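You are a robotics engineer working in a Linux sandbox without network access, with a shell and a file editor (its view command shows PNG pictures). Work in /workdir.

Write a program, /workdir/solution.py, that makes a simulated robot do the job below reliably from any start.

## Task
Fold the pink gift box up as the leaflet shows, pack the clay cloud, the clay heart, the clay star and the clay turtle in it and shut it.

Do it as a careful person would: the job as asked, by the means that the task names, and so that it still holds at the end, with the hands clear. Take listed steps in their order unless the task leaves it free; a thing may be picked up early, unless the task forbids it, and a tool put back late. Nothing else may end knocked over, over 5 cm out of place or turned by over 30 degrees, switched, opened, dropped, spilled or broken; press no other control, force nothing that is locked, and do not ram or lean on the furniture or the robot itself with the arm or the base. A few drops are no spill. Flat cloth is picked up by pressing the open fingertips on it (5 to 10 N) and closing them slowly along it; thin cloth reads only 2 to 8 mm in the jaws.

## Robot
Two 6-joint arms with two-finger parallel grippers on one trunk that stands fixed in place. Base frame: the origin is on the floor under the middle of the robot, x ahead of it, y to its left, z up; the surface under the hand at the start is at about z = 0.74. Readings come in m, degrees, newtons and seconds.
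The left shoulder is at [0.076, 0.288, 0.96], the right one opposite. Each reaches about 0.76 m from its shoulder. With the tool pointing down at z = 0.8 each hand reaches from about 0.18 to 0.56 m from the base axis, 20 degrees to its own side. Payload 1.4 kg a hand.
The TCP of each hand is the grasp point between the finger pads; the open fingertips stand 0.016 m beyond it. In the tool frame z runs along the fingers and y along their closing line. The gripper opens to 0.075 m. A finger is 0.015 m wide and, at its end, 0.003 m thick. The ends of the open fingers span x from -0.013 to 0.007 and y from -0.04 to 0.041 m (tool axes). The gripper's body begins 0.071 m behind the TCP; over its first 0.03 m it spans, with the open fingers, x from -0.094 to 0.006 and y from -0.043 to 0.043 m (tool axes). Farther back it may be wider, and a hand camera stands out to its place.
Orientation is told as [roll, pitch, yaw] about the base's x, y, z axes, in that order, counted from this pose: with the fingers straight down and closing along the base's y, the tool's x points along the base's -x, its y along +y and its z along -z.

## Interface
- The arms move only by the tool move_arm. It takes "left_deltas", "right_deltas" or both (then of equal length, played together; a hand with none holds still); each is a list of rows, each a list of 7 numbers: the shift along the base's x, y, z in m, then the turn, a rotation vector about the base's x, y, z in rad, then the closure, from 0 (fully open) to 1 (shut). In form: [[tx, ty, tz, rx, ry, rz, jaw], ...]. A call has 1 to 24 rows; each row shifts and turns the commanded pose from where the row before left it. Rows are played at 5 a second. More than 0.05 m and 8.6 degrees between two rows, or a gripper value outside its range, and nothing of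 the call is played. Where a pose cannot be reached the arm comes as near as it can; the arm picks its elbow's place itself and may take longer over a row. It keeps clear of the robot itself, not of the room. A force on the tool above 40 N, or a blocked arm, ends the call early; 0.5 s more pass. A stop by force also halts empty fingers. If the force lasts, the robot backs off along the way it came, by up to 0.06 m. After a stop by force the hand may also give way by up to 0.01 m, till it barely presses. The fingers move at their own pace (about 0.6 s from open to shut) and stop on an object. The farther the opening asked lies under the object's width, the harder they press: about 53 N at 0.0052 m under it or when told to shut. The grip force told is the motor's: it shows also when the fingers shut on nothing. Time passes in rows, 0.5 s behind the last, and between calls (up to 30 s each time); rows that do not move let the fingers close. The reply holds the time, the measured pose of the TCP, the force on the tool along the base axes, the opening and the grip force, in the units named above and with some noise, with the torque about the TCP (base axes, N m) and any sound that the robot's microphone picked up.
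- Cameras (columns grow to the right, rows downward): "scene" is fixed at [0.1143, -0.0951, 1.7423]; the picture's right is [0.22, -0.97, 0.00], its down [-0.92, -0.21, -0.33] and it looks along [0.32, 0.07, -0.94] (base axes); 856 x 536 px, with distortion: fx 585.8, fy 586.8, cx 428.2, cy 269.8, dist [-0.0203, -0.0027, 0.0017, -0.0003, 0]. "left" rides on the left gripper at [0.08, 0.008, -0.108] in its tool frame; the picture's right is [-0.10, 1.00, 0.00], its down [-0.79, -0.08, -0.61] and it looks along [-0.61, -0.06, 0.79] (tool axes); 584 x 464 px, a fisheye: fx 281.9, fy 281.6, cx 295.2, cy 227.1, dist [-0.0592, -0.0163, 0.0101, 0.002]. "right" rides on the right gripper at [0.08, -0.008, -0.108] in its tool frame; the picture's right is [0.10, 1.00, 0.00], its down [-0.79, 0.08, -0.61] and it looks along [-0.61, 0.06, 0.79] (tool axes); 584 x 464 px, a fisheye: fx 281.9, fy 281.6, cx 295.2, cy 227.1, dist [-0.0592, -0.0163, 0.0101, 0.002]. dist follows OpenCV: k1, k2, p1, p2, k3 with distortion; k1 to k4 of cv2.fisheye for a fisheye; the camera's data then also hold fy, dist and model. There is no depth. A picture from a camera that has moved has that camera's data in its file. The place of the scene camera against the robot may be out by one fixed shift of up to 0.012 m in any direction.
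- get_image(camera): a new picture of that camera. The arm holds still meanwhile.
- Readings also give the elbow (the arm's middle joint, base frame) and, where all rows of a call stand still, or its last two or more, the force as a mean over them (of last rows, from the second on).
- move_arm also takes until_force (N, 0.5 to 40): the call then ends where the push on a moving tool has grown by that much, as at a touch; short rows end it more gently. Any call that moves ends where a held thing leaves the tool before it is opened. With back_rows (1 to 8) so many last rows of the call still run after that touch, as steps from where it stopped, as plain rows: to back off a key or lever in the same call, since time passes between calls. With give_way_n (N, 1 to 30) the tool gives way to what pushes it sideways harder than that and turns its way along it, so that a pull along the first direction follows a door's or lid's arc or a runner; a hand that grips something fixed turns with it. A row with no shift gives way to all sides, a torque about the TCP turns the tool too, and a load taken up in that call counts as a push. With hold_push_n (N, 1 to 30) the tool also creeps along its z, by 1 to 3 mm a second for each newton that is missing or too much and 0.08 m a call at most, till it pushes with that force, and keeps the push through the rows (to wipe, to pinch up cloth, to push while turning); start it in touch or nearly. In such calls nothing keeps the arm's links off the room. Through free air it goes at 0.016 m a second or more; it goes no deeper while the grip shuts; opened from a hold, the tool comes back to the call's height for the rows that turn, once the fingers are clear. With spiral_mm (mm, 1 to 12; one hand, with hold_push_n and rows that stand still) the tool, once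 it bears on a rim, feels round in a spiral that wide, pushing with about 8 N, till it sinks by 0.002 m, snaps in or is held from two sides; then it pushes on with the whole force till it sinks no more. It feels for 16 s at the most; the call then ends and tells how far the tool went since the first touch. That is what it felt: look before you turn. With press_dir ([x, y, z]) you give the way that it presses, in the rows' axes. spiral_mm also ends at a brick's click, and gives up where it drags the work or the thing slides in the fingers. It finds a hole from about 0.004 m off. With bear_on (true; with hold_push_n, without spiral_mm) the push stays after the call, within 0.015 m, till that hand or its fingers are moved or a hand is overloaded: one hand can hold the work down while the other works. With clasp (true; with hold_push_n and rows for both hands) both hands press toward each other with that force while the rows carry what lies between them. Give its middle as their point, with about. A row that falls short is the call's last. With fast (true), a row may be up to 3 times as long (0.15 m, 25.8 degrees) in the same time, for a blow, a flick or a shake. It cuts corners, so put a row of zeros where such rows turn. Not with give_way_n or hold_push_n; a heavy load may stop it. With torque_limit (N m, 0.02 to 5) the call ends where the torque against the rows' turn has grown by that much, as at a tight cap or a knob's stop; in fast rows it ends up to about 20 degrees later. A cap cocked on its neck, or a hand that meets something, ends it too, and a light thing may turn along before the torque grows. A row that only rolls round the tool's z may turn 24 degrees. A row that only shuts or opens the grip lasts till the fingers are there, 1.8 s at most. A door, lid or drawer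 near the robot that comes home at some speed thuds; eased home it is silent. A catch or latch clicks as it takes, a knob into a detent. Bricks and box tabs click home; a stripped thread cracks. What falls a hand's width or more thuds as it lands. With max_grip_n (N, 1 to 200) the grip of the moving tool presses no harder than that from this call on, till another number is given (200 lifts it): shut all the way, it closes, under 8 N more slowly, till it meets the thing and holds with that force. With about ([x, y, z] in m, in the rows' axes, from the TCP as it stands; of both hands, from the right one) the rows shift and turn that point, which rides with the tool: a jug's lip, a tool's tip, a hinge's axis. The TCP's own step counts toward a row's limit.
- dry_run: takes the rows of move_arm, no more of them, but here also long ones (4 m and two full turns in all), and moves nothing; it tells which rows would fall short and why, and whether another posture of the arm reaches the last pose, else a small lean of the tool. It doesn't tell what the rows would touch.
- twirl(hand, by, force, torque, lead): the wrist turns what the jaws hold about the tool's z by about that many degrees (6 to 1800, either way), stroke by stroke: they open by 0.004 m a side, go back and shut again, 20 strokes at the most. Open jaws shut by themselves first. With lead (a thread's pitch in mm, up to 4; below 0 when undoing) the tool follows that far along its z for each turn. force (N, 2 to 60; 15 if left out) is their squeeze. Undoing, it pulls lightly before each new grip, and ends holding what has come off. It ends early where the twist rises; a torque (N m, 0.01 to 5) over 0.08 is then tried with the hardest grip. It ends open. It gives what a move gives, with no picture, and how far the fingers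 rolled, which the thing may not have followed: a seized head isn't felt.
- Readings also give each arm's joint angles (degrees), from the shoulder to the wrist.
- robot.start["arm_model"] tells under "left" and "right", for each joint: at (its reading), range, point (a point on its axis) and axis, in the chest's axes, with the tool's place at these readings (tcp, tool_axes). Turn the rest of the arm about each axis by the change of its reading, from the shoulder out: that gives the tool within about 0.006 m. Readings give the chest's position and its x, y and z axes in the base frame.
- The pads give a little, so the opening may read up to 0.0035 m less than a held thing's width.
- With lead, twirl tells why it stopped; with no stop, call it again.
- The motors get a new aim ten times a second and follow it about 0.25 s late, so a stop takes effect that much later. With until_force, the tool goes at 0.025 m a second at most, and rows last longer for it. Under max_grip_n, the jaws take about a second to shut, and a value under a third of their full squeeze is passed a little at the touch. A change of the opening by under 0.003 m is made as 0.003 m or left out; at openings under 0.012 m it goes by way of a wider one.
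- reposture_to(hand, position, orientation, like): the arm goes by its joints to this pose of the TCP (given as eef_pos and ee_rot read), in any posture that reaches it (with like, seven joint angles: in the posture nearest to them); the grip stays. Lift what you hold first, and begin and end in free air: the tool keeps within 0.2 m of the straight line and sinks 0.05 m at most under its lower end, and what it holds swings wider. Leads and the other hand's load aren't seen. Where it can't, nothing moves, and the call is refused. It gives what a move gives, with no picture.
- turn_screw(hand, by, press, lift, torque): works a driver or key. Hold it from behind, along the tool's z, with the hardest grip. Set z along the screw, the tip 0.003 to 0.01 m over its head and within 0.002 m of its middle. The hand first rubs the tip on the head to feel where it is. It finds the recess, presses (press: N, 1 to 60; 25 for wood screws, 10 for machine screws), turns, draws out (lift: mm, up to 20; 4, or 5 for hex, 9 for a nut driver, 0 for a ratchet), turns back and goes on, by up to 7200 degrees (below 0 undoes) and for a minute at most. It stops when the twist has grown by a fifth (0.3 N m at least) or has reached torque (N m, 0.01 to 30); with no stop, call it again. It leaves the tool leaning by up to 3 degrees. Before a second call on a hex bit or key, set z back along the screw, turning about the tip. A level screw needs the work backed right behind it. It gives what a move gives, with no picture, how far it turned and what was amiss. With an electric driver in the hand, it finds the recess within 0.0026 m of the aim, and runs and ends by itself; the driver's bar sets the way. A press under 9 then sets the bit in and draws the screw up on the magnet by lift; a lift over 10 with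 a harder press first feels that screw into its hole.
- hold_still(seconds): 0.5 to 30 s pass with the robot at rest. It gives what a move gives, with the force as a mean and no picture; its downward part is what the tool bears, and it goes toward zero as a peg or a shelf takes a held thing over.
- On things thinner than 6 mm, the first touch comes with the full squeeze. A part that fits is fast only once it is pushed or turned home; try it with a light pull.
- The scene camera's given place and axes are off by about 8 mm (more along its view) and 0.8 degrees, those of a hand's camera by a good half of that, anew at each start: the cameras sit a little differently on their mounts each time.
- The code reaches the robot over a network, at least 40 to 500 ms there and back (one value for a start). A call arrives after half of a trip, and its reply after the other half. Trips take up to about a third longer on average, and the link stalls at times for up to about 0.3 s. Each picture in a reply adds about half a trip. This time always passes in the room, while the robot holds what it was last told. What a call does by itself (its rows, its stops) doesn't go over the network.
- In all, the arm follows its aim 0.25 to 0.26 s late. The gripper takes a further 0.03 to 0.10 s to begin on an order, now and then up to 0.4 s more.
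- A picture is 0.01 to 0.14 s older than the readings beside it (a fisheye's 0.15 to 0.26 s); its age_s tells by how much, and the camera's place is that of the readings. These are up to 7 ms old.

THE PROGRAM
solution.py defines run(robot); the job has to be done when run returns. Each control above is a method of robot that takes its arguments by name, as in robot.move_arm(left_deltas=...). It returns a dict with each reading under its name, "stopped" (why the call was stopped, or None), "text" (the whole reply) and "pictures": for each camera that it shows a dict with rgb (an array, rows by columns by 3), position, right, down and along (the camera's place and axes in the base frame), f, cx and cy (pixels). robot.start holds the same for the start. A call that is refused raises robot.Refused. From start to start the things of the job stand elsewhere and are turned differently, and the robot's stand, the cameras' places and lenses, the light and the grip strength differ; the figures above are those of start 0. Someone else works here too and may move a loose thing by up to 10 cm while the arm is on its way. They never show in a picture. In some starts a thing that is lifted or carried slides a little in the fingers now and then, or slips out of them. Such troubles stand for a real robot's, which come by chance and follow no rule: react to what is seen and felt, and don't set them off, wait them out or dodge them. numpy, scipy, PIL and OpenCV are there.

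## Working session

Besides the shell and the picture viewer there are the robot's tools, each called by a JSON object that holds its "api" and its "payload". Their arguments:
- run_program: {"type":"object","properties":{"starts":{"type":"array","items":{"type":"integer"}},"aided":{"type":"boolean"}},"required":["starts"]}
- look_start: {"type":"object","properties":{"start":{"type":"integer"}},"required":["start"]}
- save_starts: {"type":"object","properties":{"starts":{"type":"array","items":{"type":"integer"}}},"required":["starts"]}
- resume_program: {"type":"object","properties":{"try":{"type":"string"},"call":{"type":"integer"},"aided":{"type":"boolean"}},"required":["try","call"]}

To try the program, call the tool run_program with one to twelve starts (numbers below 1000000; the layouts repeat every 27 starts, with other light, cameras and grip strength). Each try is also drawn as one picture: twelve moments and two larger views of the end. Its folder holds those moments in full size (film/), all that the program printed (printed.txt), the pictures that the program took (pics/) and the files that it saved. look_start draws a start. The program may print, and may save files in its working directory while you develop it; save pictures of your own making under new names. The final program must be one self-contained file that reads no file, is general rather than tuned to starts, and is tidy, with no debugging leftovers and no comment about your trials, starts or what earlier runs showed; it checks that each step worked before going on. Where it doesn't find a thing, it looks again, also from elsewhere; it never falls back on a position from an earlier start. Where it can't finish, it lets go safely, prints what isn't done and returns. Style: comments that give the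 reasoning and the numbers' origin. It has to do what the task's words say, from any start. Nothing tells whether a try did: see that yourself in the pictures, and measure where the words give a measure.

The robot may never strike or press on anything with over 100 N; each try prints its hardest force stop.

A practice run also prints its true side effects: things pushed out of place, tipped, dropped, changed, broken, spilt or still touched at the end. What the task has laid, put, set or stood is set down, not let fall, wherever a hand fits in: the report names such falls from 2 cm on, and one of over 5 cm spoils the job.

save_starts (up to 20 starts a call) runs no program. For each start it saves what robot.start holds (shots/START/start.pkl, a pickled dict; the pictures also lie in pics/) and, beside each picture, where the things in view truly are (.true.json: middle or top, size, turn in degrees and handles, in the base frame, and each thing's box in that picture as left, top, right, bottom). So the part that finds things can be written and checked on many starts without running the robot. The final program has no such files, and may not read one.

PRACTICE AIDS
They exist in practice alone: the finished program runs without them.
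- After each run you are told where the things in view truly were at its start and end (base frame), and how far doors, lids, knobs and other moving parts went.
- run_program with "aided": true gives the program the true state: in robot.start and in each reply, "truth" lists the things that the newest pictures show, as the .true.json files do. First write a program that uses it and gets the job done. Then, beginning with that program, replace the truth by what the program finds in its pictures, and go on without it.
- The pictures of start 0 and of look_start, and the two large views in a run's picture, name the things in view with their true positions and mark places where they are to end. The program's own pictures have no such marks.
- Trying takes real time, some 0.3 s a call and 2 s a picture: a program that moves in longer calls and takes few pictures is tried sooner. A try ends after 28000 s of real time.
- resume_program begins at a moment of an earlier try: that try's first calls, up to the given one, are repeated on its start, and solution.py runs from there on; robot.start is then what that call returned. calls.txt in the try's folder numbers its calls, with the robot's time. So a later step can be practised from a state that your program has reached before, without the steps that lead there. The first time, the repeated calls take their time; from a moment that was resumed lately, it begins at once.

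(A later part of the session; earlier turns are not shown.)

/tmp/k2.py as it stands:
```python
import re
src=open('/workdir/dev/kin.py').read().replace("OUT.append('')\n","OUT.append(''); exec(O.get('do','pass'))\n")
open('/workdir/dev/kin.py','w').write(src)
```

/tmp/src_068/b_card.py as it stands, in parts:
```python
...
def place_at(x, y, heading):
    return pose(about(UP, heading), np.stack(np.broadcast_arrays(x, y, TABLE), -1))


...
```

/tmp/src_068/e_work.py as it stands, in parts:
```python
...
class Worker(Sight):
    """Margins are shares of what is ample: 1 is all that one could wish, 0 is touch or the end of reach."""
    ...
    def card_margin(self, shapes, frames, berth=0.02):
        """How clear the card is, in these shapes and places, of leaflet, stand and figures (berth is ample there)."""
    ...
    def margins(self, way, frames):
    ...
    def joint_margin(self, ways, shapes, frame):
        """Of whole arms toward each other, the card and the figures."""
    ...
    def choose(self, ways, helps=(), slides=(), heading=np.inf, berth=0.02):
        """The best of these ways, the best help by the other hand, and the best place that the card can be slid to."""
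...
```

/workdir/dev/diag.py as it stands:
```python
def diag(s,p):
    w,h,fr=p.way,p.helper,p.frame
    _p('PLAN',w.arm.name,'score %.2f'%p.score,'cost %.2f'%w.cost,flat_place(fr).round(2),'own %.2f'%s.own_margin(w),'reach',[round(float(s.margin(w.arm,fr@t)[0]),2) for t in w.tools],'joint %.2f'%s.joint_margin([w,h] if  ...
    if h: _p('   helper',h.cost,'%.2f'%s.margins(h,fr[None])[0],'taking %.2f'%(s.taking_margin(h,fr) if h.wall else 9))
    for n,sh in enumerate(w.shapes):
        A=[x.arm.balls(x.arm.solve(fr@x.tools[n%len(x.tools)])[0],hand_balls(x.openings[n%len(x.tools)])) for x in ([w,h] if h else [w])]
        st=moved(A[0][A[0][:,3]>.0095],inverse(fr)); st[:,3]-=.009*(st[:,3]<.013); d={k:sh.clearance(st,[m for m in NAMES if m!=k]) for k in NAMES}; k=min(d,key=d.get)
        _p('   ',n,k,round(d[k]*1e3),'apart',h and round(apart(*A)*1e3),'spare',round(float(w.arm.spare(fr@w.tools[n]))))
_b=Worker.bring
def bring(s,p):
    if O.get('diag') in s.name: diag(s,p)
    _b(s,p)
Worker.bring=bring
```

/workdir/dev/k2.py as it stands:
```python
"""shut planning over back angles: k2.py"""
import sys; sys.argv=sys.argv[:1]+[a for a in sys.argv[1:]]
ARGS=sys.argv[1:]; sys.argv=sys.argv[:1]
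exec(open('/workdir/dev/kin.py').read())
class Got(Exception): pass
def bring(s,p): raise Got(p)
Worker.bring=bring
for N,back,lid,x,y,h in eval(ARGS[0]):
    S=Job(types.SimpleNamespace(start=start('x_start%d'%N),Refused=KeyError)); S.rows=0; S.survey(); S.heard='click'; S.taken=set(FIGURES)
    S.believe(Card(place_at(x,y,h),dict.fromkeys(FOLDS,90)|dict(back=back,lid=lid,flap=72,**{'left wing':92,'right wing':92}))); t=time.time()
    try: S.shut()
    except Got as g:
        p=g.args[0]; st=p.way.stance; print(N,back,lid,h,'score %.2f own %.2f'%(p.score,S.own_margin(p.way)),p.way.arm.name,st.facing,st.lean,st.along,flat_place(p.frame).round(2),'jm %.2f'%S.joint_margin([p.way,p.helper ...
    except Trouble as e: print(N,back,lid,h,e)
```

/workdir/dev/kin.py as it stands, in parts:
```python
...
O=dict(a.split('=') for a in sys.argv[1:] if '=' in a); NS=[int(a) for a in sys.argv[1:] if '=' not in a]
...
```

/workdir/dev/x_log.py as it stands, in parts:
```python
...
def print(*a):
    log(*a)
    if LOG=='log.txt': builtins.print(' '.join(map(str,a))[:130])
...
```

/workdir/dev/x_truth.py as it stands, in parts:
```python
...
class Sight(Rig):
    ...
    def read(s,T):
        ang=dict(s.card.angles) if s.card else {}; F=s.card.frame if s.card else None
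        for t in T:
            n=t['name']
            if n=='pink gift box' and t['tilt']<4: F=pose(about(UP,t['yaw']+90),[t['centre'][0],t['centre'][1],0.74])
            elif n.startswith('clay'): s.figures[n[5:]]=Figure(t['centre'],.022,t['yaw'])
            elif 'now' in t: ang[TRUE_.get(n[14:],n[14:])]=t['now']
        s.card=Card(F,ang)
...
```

```bash
cd /workdir; cat >> dev/k2.py <<'E'
    if len(ARGS)>1: exec(open(ARGS[1]).read())
E
python3 - <<'E'
s=open('/workdir/dev/k2.py').read()
s=s.replace("p=g.args[0];","p=g.args[0]; globals()['P']=p;").replace("Worker.bring=bring\n","Worker.bring=bring\n_c=Worker.choose\ndef choose(s,*a,**k):\n    globals()['CA']=a; return _c(s,*a,**k)\nWorker.choose=choose\n")
open('/workdir/dev/k2.py','w').write(s)
E
cat > /tmp/x.py <<'E'
_p=print; O['diag']=''; src=open('/workdir/dev/diag.py').read().split('_b=Worker')[0]; exec(src)
if back>=36: diag(S,P)
ways=CA[0]
G=np.stack(np.meshgrid(np.arange(.29,.56,.02),np.arange(-.21,.14,.02),np.arange(-180,180,10),indexing='ij'),-1).reshape(-1,3); FR=place_at(*G.T)
room=S.card_margin(ways[0].shapes,FR)
for w in ways:
    m=np.minimum(room,S.margins(w,FR)); st=w.stance
    if m.max()>0 and st.along<0:
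        i=m.argmax(); print(w.arm.name,st.facing,st.lean,'best %.2f'%m.max(),G[i].round(2),'n',(m>.3).sum(),'headings',sorted(set(G[m>.3,2].astype(int).tolist())),'jm alone %.2f'%S.joint_margin([w],w.shapes,FR[i]))
E
python3 dev/k2.py "[(98,b,0,.422,-.035,115) for b in (45,32)]" /tmp/x.py
```

```text
98 45 0 115 score -0.47 own 1.00 right 1 36 -0.02 [  0.36   0.02 -35.  ] jm 0.12 m 0.65 0.90 5sTraceback (most recent call last):
  File "/workdir/dev/k2.py", line 19, in <module>
    if len(ARGS)>1: exec(open(ARGS[1]).read())
                    ~~~~^^^^^^^^^^^^^^^^^^^^^^
  File "<string>", line 2, in <module>
  File "<string>", line 3, in diag
AttributeError: 'Way' object has no attribute 'name'
```

```bash
cd /workdir; sed -i "s/'grip',hasattr(w,'grip') and/'grip',hasattr(w,'name') and/" dev/diag.py; python3 dev/k2.py "[(98,b,0,.422,-.035,115) for b in (45,32)]" /tmp/x.py
```

```text
98 45 0 115 score -0.47 own 1.00 right 1 36 -0.02 [  0.36   0.02 -35.  ] jm 0.12 m 0.65 0.90 5s
PLAN right score -0.47 cost 0.12 [  0.36   0.02 -35.  ] own 1.00 reach [0.65, 1.0, 1.0, 1.0, 1.0, 1.0, 0.88, 0.73] joint 0.12 grip False back [45, 45, 70, 88, 88, 88, 88, 88]
   helper 0.15 0.90 taking 0.47
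    0 flap 13 apart 193 spare 10
    1 flap 15 apart 175 spare 19
    2 right wing 25 apart 133 spare 30
    3 right wing 27 apart 90 spare 37
    4 right wing 46 apart 62 spare 39
    5 flap 39 apart 26 spare 62
    6 flap 39 apart 8 spare 53
    7 lid 52 apart 7 spare 52
left 1 0 best 0.10 [   0.43    0.09 -140.  ] n 0 headings [] jm alone 0.23
left 1 24 best 0.03 [   0.49   -0.03 -150.  ] n 0 headings [] jm alone -0.58
left 1 36 best 0.79 [   0.45    0.11 -110.  ] n 13 headings [-150, -140, -110] jm alone 1.00
left -1 0 best 1.00 [ 0.31  0.03 80.  ] n 48 headings [70, 80, 90, 100] jm alone 1.00
left -1 12 best 1.00 [ 0.33 -0.03 70.  ] n 105 headings [60, 70, 80, 90, 100, 110] jm alone 1.00
left -1 24 best 1.00 [ 0.35 -0.07 70.  ] n 183 headings [50, 60, 70, 80, 90, 100, 110, 120] jm alone 1.00
left -1 36 best 1.00 [ 0.35 -0.07 90.  ] n 277 headings [50, 60, 70, 80, 90, 100, 110, 120] jm alone 1.00
right 1 0 best 1.00 [  0.35  -0.15 -90.  ] n 192 headings [-130, -120, -110, -100, -90, -80, -70] jm alone 1.00
right 1 12 best 1.00 [  0.37  -0.21 -90.  ] n 338 headings [-130, -120, -110, -100, -90, -80, -70, -60] jm alone 1.00
right 1 24 best 1.00 [  0.39  -0.21 -90.  ] n 523 headings [-130, -120, -110, -100, -90, -80, -70, -60, -50] jm alone 1.00
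right 1 36 best 1.00 [  0.39  -0.21 -90.  ] n 621 headings [-140, -130, -120, -110, -100, -90, -80, -70, -60, -50, -40] jm alone 1.00
right -1 0 best 0.73 [  0.45  -0.21 130.  ] n 2 headings [130] jm alone 1.00
right -1 12 best 1.00 [  0.45  -0.21 120.  ] n 33 headings [120, 130, 140] jm alone 1.00
right -1 24 best 1.00 [  0.41  -0.21 110.  ] n 134 headings [100, 110, 120, 130, 140, 150, 160] jm alone 1.00
right -1 36 best 1.00 [  0.39  -0.21 100.  ] n 260 headings [90, 100, 110, 120, 130, 140, 150, 160] jm alone 1.00
98 32 0 115 no way to reach it
left 1 36 best 0.45 [   0.45    0.11 -110.  ] n 2 headings [-110] jm alone 0.42
left -1 0 best 1.00 [ 0.31  0.03 80.  ] n 34 headings [70, 80, 90, 100] jm alone 1.00
left -1 12 best 1.00 [ 0.33 -0.03 70.  ] n 70 headings [60, 70, 80, 90, 100, 110] jm alone 1.00
left -1 24 best 1.00 [ 0.35 -0.07 70.  ] n 109 headings [60, 70, 80, 90, 100, 110] jm alone 0.93
left -1 36 best 1.00 [ 0.35 -0.07 90.  ] n 186 headings [60, 70, 80, 90, 100, 110] jm alone 0.25
right 1 0 best 1.00 [  0.35  -0.17 -90.  ] n 183 headings [-120, -110, -100, -90, -80, -70] jm alone 1.00
right 1 12 best 1.00 [  0.37  -0.21 -90.  ] n 325 headings [-120, -110, -100, -90, -80, -70, -60] jm alone 1.00
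right 1 24 best 1.00 [  0.39  -0.21 -90.  ] n 485 headings [-130, -120, -110, -100, -90, -80, -70, -60, -50] jm alone 0.93
right 1 36 best 1.00 [  0.39  -0.21 -90.  ] n 558 headings [-130, -120, -110, -100, -90, -80, -70, -60, -50, -40] jm alone 0.42
right -1 0 best 0.15 [  0.45  -0.21 130.  ] n 0 headings [] jm alone 1.00
right -1 12 best 1.00 [  0.45  -0.21 120.  ] n 20 headings [120, 130, 140] jm alone 1.00
right -1 24 best 1.00 [  0.43  -0.21 110.  ] n 68 headings [110, 120, 130, 140] jm alone 0.93
right -1 36 best 1.00 [  0.39  -0.21 100.  ] n 109 headings [90, 100, 110, 120, 130, 140] jm alone 0.25
```

```bash
cd /workdir; ls; wc src/*.py
```

```text
MUJOCO_LOG.TXT
__pycache__
dev
old
pics
runs
shots
solution.py
src
start0
   196   1178   8655 src/a_base.py
   149    943   7250 src/b_card.py
   323   1930  15861 src/c_arm.py
   494   3625  29343 src/d_sight.py
   477   3036  26119 src/e_work.py
   547   4116  32602 src/f_steps.py
   403   2567  22223 src/g_job.py
  2589  17395 142053 total
```

```bash
cd /workdir; cat src/e_work.py
```

```text
# ---------------------------------------------------------------------------
# Choosing how and where to do a piece of work, and bringing the card there
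# ---------------------------------------------------------------------------
HOVER = 0.045  # a hand comes in from this far behind its grip
SIDES = ("left side", "right side")
WINGS = ("left wing", "right wing")
BACK_EARS = ("left back ear", "right back ear")
AROUND = 0.045  # opening of jaws that go round a panel
WALLS = np.array([0.07, 0.072])  # half the room inside the box
REGRIP = 100  # added to the steps of a slide that takes more than one grip


def places_around(frame):
    """A grid of places (x, y, heading) where both hands reach the box's floor, and the index of this frame in it."""
    axes = []
    for here, low, high in zip(frame[:2, 3], (0.29, -0.21), (0.55, 0.13)):
        axes.append(here + 0.02 * np.arange(min(0, np.ceil((low - here) / 0.02)), max(0, (high - here) // 0.02) + 1))
    axes.append(flat_place(frame)[2] + np.arange(-150, 151, 10))
    index = tuple(np.abs(axis - here).argmin() for axis, here in zip(axes, flat_place(frame)))
    return np.stack(np.meshgrid(*axes, indexing="ij"), -1), index


def flood(free, start):
    """How many steps lead from the start to each free node of a grid."""
    steps = np.full(free.shape, np.inf)
    steps[start] = 0
    while True:
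        farther = np.where(free, np.minimum(steps, ndimage.minimum_filter(steps, 3, mode="nearest") + 1), steps)
        if (farther == steps).all():
            return steps
        steps = farther


def pinch(name, along, out, slant, flip):
    """A grip on a panel, in the axes of the flat blank, so far along its crease and out from it.

    The hand comes from the panel's free end, slanted toward the crease's y; flip tells on which side its camera is.
    """
    sin, cos = sincos(slant)
    x, z = flip * np.array([-sin, cos, 0]), -np.array([cos, sin, 0])
    return PANELS[name].axes @ pose(np.column_stack([x, np.cross(z, x), z]), [out, along, 0]) @ shift(-TIP)


def upright(tip, yaw, lean=0.0, toward=None):
    """Fingers down at a point; they lean to the camera's side, or toward a given heading."""
    toward = yaw + 180 if toward is None else toward
    tilt = about(UP, toward) @ about(LEFT, lean) @ about(UP, yaw - toward)
    return pose(tilt @ TOOL_DOWN, tip) @ shift(-TIP)


def parking(arm):
    """Out of the card's and the other hand's way."""
    return upright([0.25, 0.32 * arm.side, 0.95], 10 * arm.side, 5)


class Way:
    """One way for one hand to take part in a piece of work: its poses, in the axes of the card's place."""

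    def __init__(self, arm, tools, shapes, opening=0.003, touches=(), cost=0.0, **details):
        self.arm, self.shapes, self.touches, self.cost = arm, shapes, touches, cost
        self.tools = np.broadcast_to(tools, (len(shapes), 4, 4))
        self.openings = np.broadcast_to(opening, len(shapes))
        self.wall = self.grip = None
        self.loads = []  # aims with the forces that the hand will use, where these are large
        self.give = 0.11  # an arm that yields much farther to a load counts as blocked
        self.__dict__.update(details)


Plan = collections.namedtuple("Plan", "score way helper frame node slides")


class Worker(Sight):
    """Margins are shares of what is ample: 1 is all that one could wish, 0 is touch or the end of reach."""

    def __init__(self, robot):
        super().__init__(robot)
        self.chance = np.random.default_rng(0)
        self.fickle = 0.0  # how much chance there is in a choice; more after a failure

    def in_box(self, place):
        return self.locked and (np.abs(apply(inverse(self.card.frame), place)[:2]) < WALLS).all()

    def packed(self):
        return [name for name, figure in self.figures.items() if self.in_box(figure.place)]

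    def figure_balls(self, *but):
        return np.array([(*figure.place, figure.radius) for name, figure in self.figures.items()
                         if name not in but and name not in self.taken]).reshape(-1, 4)

    def margin(self, arm, tools):
        """Of reach, and of room toward stand, leaflet, wall and table."""
        margin = np.atleast_1d(arm.spare(tools) / 15)
        good = margin > 0
        places, radii = apply(np.reshape(tools, margin.shape + (4, 4))[good], BULK[:, :3]), BULK[:, 3]
        margin[good] = np.min([margin[good], (from_stand(places) - radii).min(-1) / 0.025,
                               (self.from_room(places) - radii).min(-1) / 0.04,
                               (places[..., 2] - radii - TABLE)[:, :-1].min(-1) / 0.015], 0)
        return np.minimum(margin, 1)

    def card_margin(self, shapes, frames, berth=0.02):
        """How clear the card is, in these shapes and places, of leaflet, stand and figures (berth is ample there)."""
        rims = np.vstack([shape.rims() for shape in shapes])
        outline = rims[cv2.convexHull(rims[:, :2].astype("float32"), returnPoints=False)[:, 0]]
        outline = np.linspace(outline, np.roll(outline, 1, 0), 4, endpoint=False).reshape(-1, 3)
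        points = apply(frames, outline)
        margin = np.minimum(self.from_room(points).min(-1), points[..., 0].min(-1) - 0.1) / 0.02
        if rims[:, 2].max() > 0.12:
            margin = np.minimum(margin, apply(frames, rims[rims[:, 2] > 0.12])[..., 0].min(-1) / 0.02 - STAND[0] / 0.02)
        for *place, radius in self.figure_balls(*self.packed()):
            local = apply(inverse(frames), np.array(place))
            margin = np.minimum(margin, (cdist(local[:, :2], rims[:, :2]).min(1) - radius) / berth)
        return np.minimum(margin, 1)

    def own_margin(self, way):
        """Of the hand toward the card. Fingertips have to come near it, so they count as thinner."""
        margin = 1.0
        for tool, shape, opening in zip(way.tools, way.shapes, way.openings):
            hand = hand_balls(opening)
            hand[:, 3] -= np.interp(hand[:, 2], [-0.045, -0.015], [0, 0.009])
            margin = min(margin, shape.clearance(moved(hand, tool), way.touches) / 0.012)
        return margin

    def margins(self, way, frames):
        margin = np.full(len(frames), self.own_margin(way))
        for tool in np.unique(way.tools, axis=0):
            good = margin > 0
            if good.any():
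                margin[good] = np.minimum(margin[good], self.margin(way.arm, frames[good] @ tool))
        for load in way.loads:
            good = margin > 0
            if good.any() and load.force.any():
                # Under a load the pose asked for lies beyond the true one, and the robot keeps that one off its stand.
                aim = load.within(frames[good])
                asked = way.arm.chain.forward(way.arm.bearing(aim) + way.arm.offsets)[0]
                margin[good] = np.min([margin[good], (way.give - norm((asked - aim.tool)[:, :3, 3])) / 0.03,
                                       (from_stand(apply(asked, BULK[:, :3])) - BULK[:, 3]).min(-1) / 0.025], 0)
        return margin

    def joint_margin(self, ways, shapes, frame):
        """Of whole arms toward each other, the card and the figures."""
        margin, figures = 1, self.figure_balls(*self.packed())
        for way in ways:
            # In a wide turn the wrist may pass through poses that it cannot take.
            halves = [between(a, b, share) for a, b in zip(way.tools, way.tools[1:]) for share in (0.25, 0.5, 0.75)]
            margin = min(margin, (way.arm.spare(frame @ np.array(halves or way.tools)).min() + 1) / 8)
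        for number, shape in enumerate(shapes):
            # A way with one pose keeps it; one with fewer poses than there are shapes has left by then.
            arms = [way.arm.balls(way.arm.solve(frame @ way.tools[number % len(way.tools)])[0],
                                  hand_balls(way.openings[number % len(way.tools)]))
                    for way in ways if not 1 < len(way.tools) <= number]
            for balls in arms:
                # Fingers are meant to come near the card; their roots may lie against it.
                stout = moved(balls[balls[:, 3] > 0.0095], inverse(frame))
                stout[:, 3] -= 0.009 * (stout[:, 3] < 0.013)
                margin = min(margin, shape.clearance(stout) / 0.012, apart(balls, figures) / 0.01,
                             (self.from_room(balls[:, :3]) - balls[:, 3]).min() / 0.02)
            if len(arms) == 2:
                margin = min(margin, (apart(*arms) - 0.01) / 0.04)
        if len(ways) == 2 and margin > 0:
            # In a wide turn a hand may sweep through the other one.
            for number in range(1, len(shapes)):
                pairs = [way.tools[[min(n, len(way.tools) - 1) for n in (number - 1, number)]] for way in ways]
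                count = 1 + int(np.degrees(norm(gap(*pairs[0])[3:])) / 22)
                for share in np.arange(1, count) / count:
                    arms = [way.arm.balls(way.arm.solve(frame @ between(*pair, share))[0], hand_balls(way.openings[-1]))
                            for way, pair in zip(ways, pairs)]
                    margin = min(margin, (apart(*arms) - 0.01) / 0.04)
        if len(ways) == 2 and all(way.loads for way in ways) and margin > 0:
            # The robot keeps the poses that are asked for apart, and under a load these lie far beyond the true ones.
            for aims in itertools.product(ways[0].loads, ways[1].loads[:1]):
                arms = [way.arm.balls(way.arm.bearing(aim.within(frame)) + way.arm.offsets, hand_balls(way.openings[0]))
                        for way, aim in zip(ways, aims)]
                margin = min(margin, apart(*arms) / 0.08)
        return margin

    def robot_allows(self, ways, frame):
        """The robot keeps its arms farther apart than their shapes need, and goes by the poses asked for; ask it."""
        aims = [way.loads or [Aim(tool) for tool in way.tools] for way in ways]
        count = len(aims[0]) if ways[1].loads or len(aims[1]) == 1 else min(map(len, aims))
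        rows = {}
        for way, some in zip(ways, aims):
            arm = way.arm
            path = [Aim(way.tools[0])] + (some[:count] if len(some) >= count else some[:1] * count)
            tools = [arm.command] + [arm.chain.forward(arm.bearing(aim.within(frame)))[0] for aim in path]
            rows[arm.name + "_deltas"] = [[*map(float, gap(a, b)), 0.5] for a, b in zip(tools, tools[1:])]
        try:
            text = self.robot.dry_run(**rows)["text"]
        except self.robot.Refused:
            return True
        return "other arm" not in text or "(row 1:" in text

    def taking_margin(self, way, frame):
        """Of a hand that comes to a new grip on a wall, while the other is parked."""
        if way.cost == 0:
            return 1
        other, shapes = self.other(way.arm), way.shapes[:1] * 2
        taking = Way(way.arm, [way.tools[0], backed(way.tools[0], HOVER)], shapes, 0.036, way.touches)
        parked = Way(other, inverse(frame) @ parking(other), shapes, OPEN)
        return min(self.margins(taking, frame[None])[0], self.joint_margin([taking, parked], shapes, frame))

    def roomy_places(self):
        """The grid of places as frames, the card's node in it, and where the card has room."""
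        places, here = places_around(self.card.frame)
        frames = place_at(*np.moveaxis(places, -1, 0))
        room = self.card_margin([self.shape()], frames.reshape(-1, 4, 4)).reshape(places.shape[:3])
        return frames, here, room >= min(0.3, room[here] - 0.1)

    def slides(self, grips):
        """For each of these grips that can be had now: in how many steps it slides the card to each place."""
        frames, here, roomy = self.roomy_places()
        found = []
        for way in grips:
            if self.taking_margin(way, frames[here]) > 0.2:
                reach = np.full(roomy.shape, -np.inf)
                reach[roomy] = self.margin(way.arm, frames[roomy] @ way.tools[0])
                found.append((way, flood(reach >= min(0.3, reach[here] - 0.1), here), reach))
        return found

    def choose(self, ways, helps=(), slides=(), heading=np.inf, berth=0.02):
        """The best of these ways, the best help by the other hand, and the best place that the card can be slid to."""
        places, here = places_around(self.card.frame)
        steps = np.min([flood(np.zeros(places.shape[:3], bool), here)] + [slide[1] for slide in slides], 0)
        nodes = np.argwhere((steps < np.inf) & (np.abs(places[..., 2]) <= heading))
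        if not len(nodes):
            raise Trouble("no room to turn the card")
        frames = place_at(*places[tuple(nodes.T)].T)
        room = self.card_margin(ways[0].shapes + ways[-1].shapes, frames, berth) if slides else np.ones(1)
        nodes, frames, room = nodes[room > 0], frames[room > 0], room[room > 0]
        # Sliding the card far costs time and is a risk; so is a new grip.
        away = norm(nodes - here)
        toll = (0.018 * away + 0.04 * (away > 0) + 0.15 * (steps[tuple(nodes.T)] >= REGRIP)
                + self.fickle * self.chance.random(len(nodes)))

        def rated(candidates):
            found = [(way, np.minimum(room, self.margins(way, frames))) for way in candidates]
            return [(way, margin, way.cost + self.fickle * self.chance.random())
                    for way, margin in found if margin.max(initial=0) > 0]

        options = []
        helpers = rated(helps) if helps else [(None, room, 0)]
        for (way, first, cost), (helper, second, more) in itertools.product(rated(ways), helpers):
            if helper is None or helper.arm is not way.arm:
                margin = np.minimum(first, second)
                best = np.argmax(np.where(margin > 0, margin - toll, -9))
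                if margin[best] > 0:
                    options.append((margin[best], toll[best] + cost + more, way, helper, best))
        checked = []
        for margin, cost, way, helper, best in sorted(options, key=lambda option: option[1] - option[0])[:1200]:
            if sum(plan.score >= margin - cost for plan in checked) >= 12:
                break
            margin = min(margin, self.joint_margin([way, helper] if helper else [way], way.shapes, frames[best]))
            if margin > 0 and helper and helper.wall:
                margin = min(margin, 3 * self.taking_margin(helper, frames[best]))
            if margin > 0:
                checked.append(Plan(margin - cost, way, helper, frames[best], tuple(nodes[best]), slides))
        for plan in sorted(checked, key=lambda plan: -plan.score)[:40]:
            if plan.helper is None or self.robot_allows([plan.way, plan.helper], plan.frame):
                return plan
        raise Trouble("no way to reach it")

    @staticmethod
    def best_of(planner, choices):
        plans = []
        for choice in choices:
            with contextlib.suppress(Trouble):
                plans.append(planner(choice))
        if not plans:
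            raise Trouble("no way to reach it")
        return max(plans, key=lambda plan: plan.score)

    def shape(self):
        """The card as it is, in the axes of its place."""
        return Card(np.eye(4), self.card.angles)

    def wall_grips(self, walls, shapes=None):
        """Ways to hold the card by a standing wall; the present one is the cheapest."""
        shapes = shapes or [self.shape()]
        grips = []
        for arm, wall, along, slant, flip in itertools.product(
                self.arms, walls, (-0.025, 0.025), (-42, -28, -12, 12, 28, 42), (1, -1)):
            if flip * slant > -20:
                grips.append((arm, wall, pinch(wall, along, 0.026, slant, flip), 0.15))
        if self.holder and self.holder.wall in walls:
            grips.append((self.holder.arm, self.holder.wall, self.holder.grip, 0))
        return [Way(arm, [shape.frames[wall] @ grip for shape in shapes], shapes, 0.009 if wall == "front" else 0.003,
                    [wall] + ["rim", "inner", "left front ear", "right front ear"] * (wall == "front"),
                    cost, wall=wall, grip=grip) for arm, wall, grip, cost in grips]

    def any_slides(self):
        """For the flat blank and after a failure, a last entry without a grip adds places that take several slides."""
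        grips = self.wall_grips(["front"] * self.locked + [name for name in SIDES if self.card.angles[name] > 45])
        flat = not grips
        if flat:
            # Card clings to fingertips more than to the table, so the open jaws can slide and turn the flat blank.
            spots, shape = [(x, y, CARD) for x, y in ((0, 0), (0, 0.04), (0, -0.04), (0.08, 0))], self.shape()
            grips = [Way(arm, tool, [shape], 0.07, NAMES, 0.15, loads=[Aim(tool, -10 * UP)])
                     for arm, spot, yaw, lean in itertools.product(self.arms, spots, range(0, 360, 45), (0, 20))
                     for tool in [upright(spot, yaw, lean)]]
        slides = self.slides(grips)
        if slides and (flat or self.fickle):
            _, here, roomy = self.roomy_places()
            slides.append((None, REGRIP + flood(roomy, here), roomy))
        return slides

    def travel(self, arm, tool, opening=None, load=(), card=None):
        """Through free air, by the joints, to a pose in the base frame; load is what the hand holds, as balls."""
        end, spare = arm.solve(tool)
        if spare < 0:
            raise Trouble(f"the {arm.name} hand cannot reach that far")
        opening = arm.wanted_opening if opening is None else opening
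        hand = np.vstack([hand_balls(opening), *load])
        other, figures, card = self.other(arm).balls(), self.figure_balls(), card or self.card

        def clearance(joints):
            balls = arm.balls(joints, hand)
            places, radii = balls[:, :3], balls[:, 3]
            stand = np.where(places[:, 2] - radii < 1.0, from_stand(places), 1)  # the upper arm rises from it
            fixed = np.min([places[:, 2] - TABLE, stand, self.from_room(places) - 0.005], 0) - radii
            return min(fixed.min(), apart(balls, figures),
                       apart(balls, other) - 0.03, card.clearance(balls) if card else 1)

        if clearance(end) < -0.025:
            raise Trouble(f"there is no room for the {arm.name} hand")
        path, arm.trim = [arm.goal + arm.offsets], np.zeros(6)
        for joints in route(arm, end, clearance)[1:]:
            count = 1 + int(np.abs((joints - path[-1]) / [0.08, 0.08, 0.09, 0.11, 0.11, 0.13]).max())
            path += list(np.linspace(path[-1], joints, count + 1)[1:])
        # Jaws that opened within the box would bend its ears out.
        free = next((n for n, joints in enumerate(path) if opening <= arm.wanted_opening or clearance(joints) > 0.012),
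                    len(path) - 1)
        self.move({arm: [Aim(tool, opening=opening if n >= free else None)
                         for n, tool in enumerate(arm.chain.forward(np.array(path[1:] + path[-1:]))[0])]}, step=0.045)
        arm.rebase()

    def park(self, *arms):
        for arm in arms:
            if norm(gap(arm.aim.tool, parking(arm))[:3]) > 0.03:
                self.travel(arm, parking(arm))

    def look_round(self):
        """The card from the scene's camera and from both hands, and the figures anew."""
        self.park(*self.arms)
        for figure in self.figures.values():
            figure.spread = 0.05
        # The scene's camera is too far off to tell creases, but it shows where the hands are to look.
        pictures, before = [self.picture(None)], (self.state.copy(), self.covariance.copy())
        self.study(pictures, 0.24, 177)
        for arm in self.arms:
            for lean, yaw in ((25, -45), (10, -20), (20, 0)):
                place = np.clip(self.card.frame[:3, 3] + [-0.03, 0.09 * arm.side, 0.2], [0.3, -0.25, 0], [0.46, 0.2, 1])
                with contextlib.suppress(Trouble):
                    self.travel(arm, upright(place, yaw * arm.side, lean), OPEN)
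                    pictures.insert(0, self.picture(arm))
                    break
            self.park(arm)
        self.state, self.covariance = self.reset(PLACE, self.state[PLACE], [0.015, 0.015, 0.07], *before)
        found = self.study(pictures, 0.24, 177)
        for picture in pictures:
            self.spot_figures(picture)
        if not found:
            raise Trouble("the card is not to be made out")

    def on_card(self, aim):
        return (aim if isinstance(aim, Aim) else Aim(aim)).within(self.card.frame)

    def hover(self, arm, tool, opening):
        """Goes to a pose in the card's axes and looks; follows the card if it proves to be elsewhere."""
        for _ in range(3):
            self.travel(arm, self.card.frame @ tool, opening)
            self.look(arm)
            if norm(gap(arm.tool, self.card.frame @ tool)[:3]) < 0.02:
                return
        raise Trouble("the card is not where it was seen")

    def clamp(self, arm, aim=None):
        """Shuts the jaws on card. Empty they read 0, on one ply 2.3 mm."""
        arm.wanted_opening = 0
        self.move({arm: aim or arm.aim}, step=0.004, rest=4, max_grip_n=50)
        self.check_grip(arm)

    @staticmethod
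    def check_grip(arm):
        if not 0.001 < arm.opening < 0.013:
            raise Trouble(f"the {arm.name} hand has no hold of the card")

    def open_and_leave(self, arm):
        self.move({arm: Aim(arm.aim.tool, opening=arm.wanted_opening)})
        self.jaws(arm, np.clip(arm.opening + 0.014, 0.03, OPEN))
        tools = [backed(arm.aim.tool, distance) for distance in (0.015, 0.03, HOVER)]
        self.move({arm: [Aim(tool) for tool in tools if arm.spare(tool) > 0] or arm.aim}, step=0.015)

    def let_go(self):
        if self.holder:
            arm, self.holder = self.holder.arm, None
            self.open_and_leave(arm)
            self.believe(self.card)

    def take(self, way):
        if not (self.holder and self.holder.arm is way.arm and np.array_equal(self.holder.grip, way.grip)):
            self.let_go()
            self.park(self.other(way.arm))
            self.hover(way.arm, backed(self.shape().frames[way.wall] @ way.grip, HOVER), 0.036)
            self.move({way.arm: Aim(self.card.frames[way.wall] @ way.grip)})
            self.settle(way.arm, 0.003)
            self.clamp(way.arm)
            self.holder = way

    def bring(self, plan):
        """Slides the card to the plan's place, if it is not there; then the helper takes its wall."""
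        places, here = places_around(self.card.frame)
        if plan.node != here:
            goal, slides = plan.node, [slide for slide in plan.slides if slide[0]]
            if all(steps[goal] == np.inf for _, steps, _ in slides):
                # No one grip takes the card all the way, so it goes as far as one does.
                onward = flood(plan.slides[-1][2], goal)
                left = np.min([np.where(steps < np.inf, onward - 3 * reach, np.inf) for _, steps, reach in slides], 0)
                goal = np.unravel_index(left.argmin(), left.shape)

            def toll(slide):
                way, steps, reach = slide
                keeps = way.wall and plan.helper and plan.helper.wall == way.wall and plan.helper.arm is way.arm \
                    and np.array_equal(plan.helper.grip, way.grip)
                return 0.02 * steps[goal] + way.cost - 0.15 * bool(keeps) - 0.5 * min(reach[here], reach[goal])

            way, steps, _ = min((slide for slide in slides if slide[1][goal] < np.inf), key=toll)
            path = [goal]
            while steps[path[0]] > 0:
                # Back through the flood, as near to the straight line as it allows.
                count, node = steps[path[0]], np.array(path[0])
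                line = here + (goal - np.array(here)) * (count - 1) / steps[goal]
                before = [other for other in np.argwhere(steps == count - 1) if np.abs(other - node).max() == 1]
                path.insert(0, tuple(min(before, key=lambda other: norm(other - line))))
            self.slide(way, [place_at(*places[node]) for node in path])
            if goal != plan.node:
                raise Again
        if plan.helper and plan.helper.wall:
            self.take(plan.helper)

    def slide(self, way, frames):
        arm = way.arm
        if way.wall:
            self.take(way)
        self.park(self.other(arm))
        if not way.wall:
            self.press(way)
        held = inverse(self.card.frame) @ arm.aim.tool
        # The table's friction is 0.4 of what presses the card on it.
        down = 0 if way.wall else norm(arm.force)
        force = down * (0.4 * unit(frames[-1][:3, 3] - frames[0][:3, 3] + 1e-9) - UP)
        self.move({arm: [Aim(frame @ held, force) for frame in frames]}, step=0.02 if way.wall else 0.01, rest=1)
        for name in self.packed():
            self.figures[name].place = apply(frames[-1] @ inverse(self.card.frame), self.figures[name].place)
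        self.believe(self.card.at(frames[-1]), 0.008 if way.wall else 0.02)
        if way.wall:
            self.check_grip(arm)
        else:
            self.lift_off(arm)
            self.travel(arm, shift(0.08 * UP) @ arm.aim.tool)
            self.look(arm)

    def presses(self, spots, shapes, newtons, height=0.005):
        """Ways to hold the card down with shut fingertips."""
        flat = [name for name in NAMES if all(abs(shape.frames[name][2, 2]) > 0.99 for shape in shapes)]
        leans = [(0, 0)] + list(itertools.product((12, 24), range(0, 360, 45)))
        tools = [(upright([*spot, height], yaw, lean, toward), lean)
                 for spot, yaw, (lean, toward) in itertools.product(spots, range(0, 360, 45), leans)]
        return [Way(arm, tool, shapes, 0, flat, lean / 300, loads=[Aim(tool, -newtons * UP)])
                for arm in self.arms for tool, lean in tools]

    def press(self, way):
        self.hover(way.arm, backed(way.tools[0], 0.025), way.openings[0])
        self.move({way.arm: [self.on_card(way.tools[0]), self.on_card(way.loads[-1])]}, step=0.007)

    def lift_off(self, arm):
        self.move({arm: [Aim(arm.aim.tool), Aim(backed(arm.aim.tool, 0.025))]})
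```

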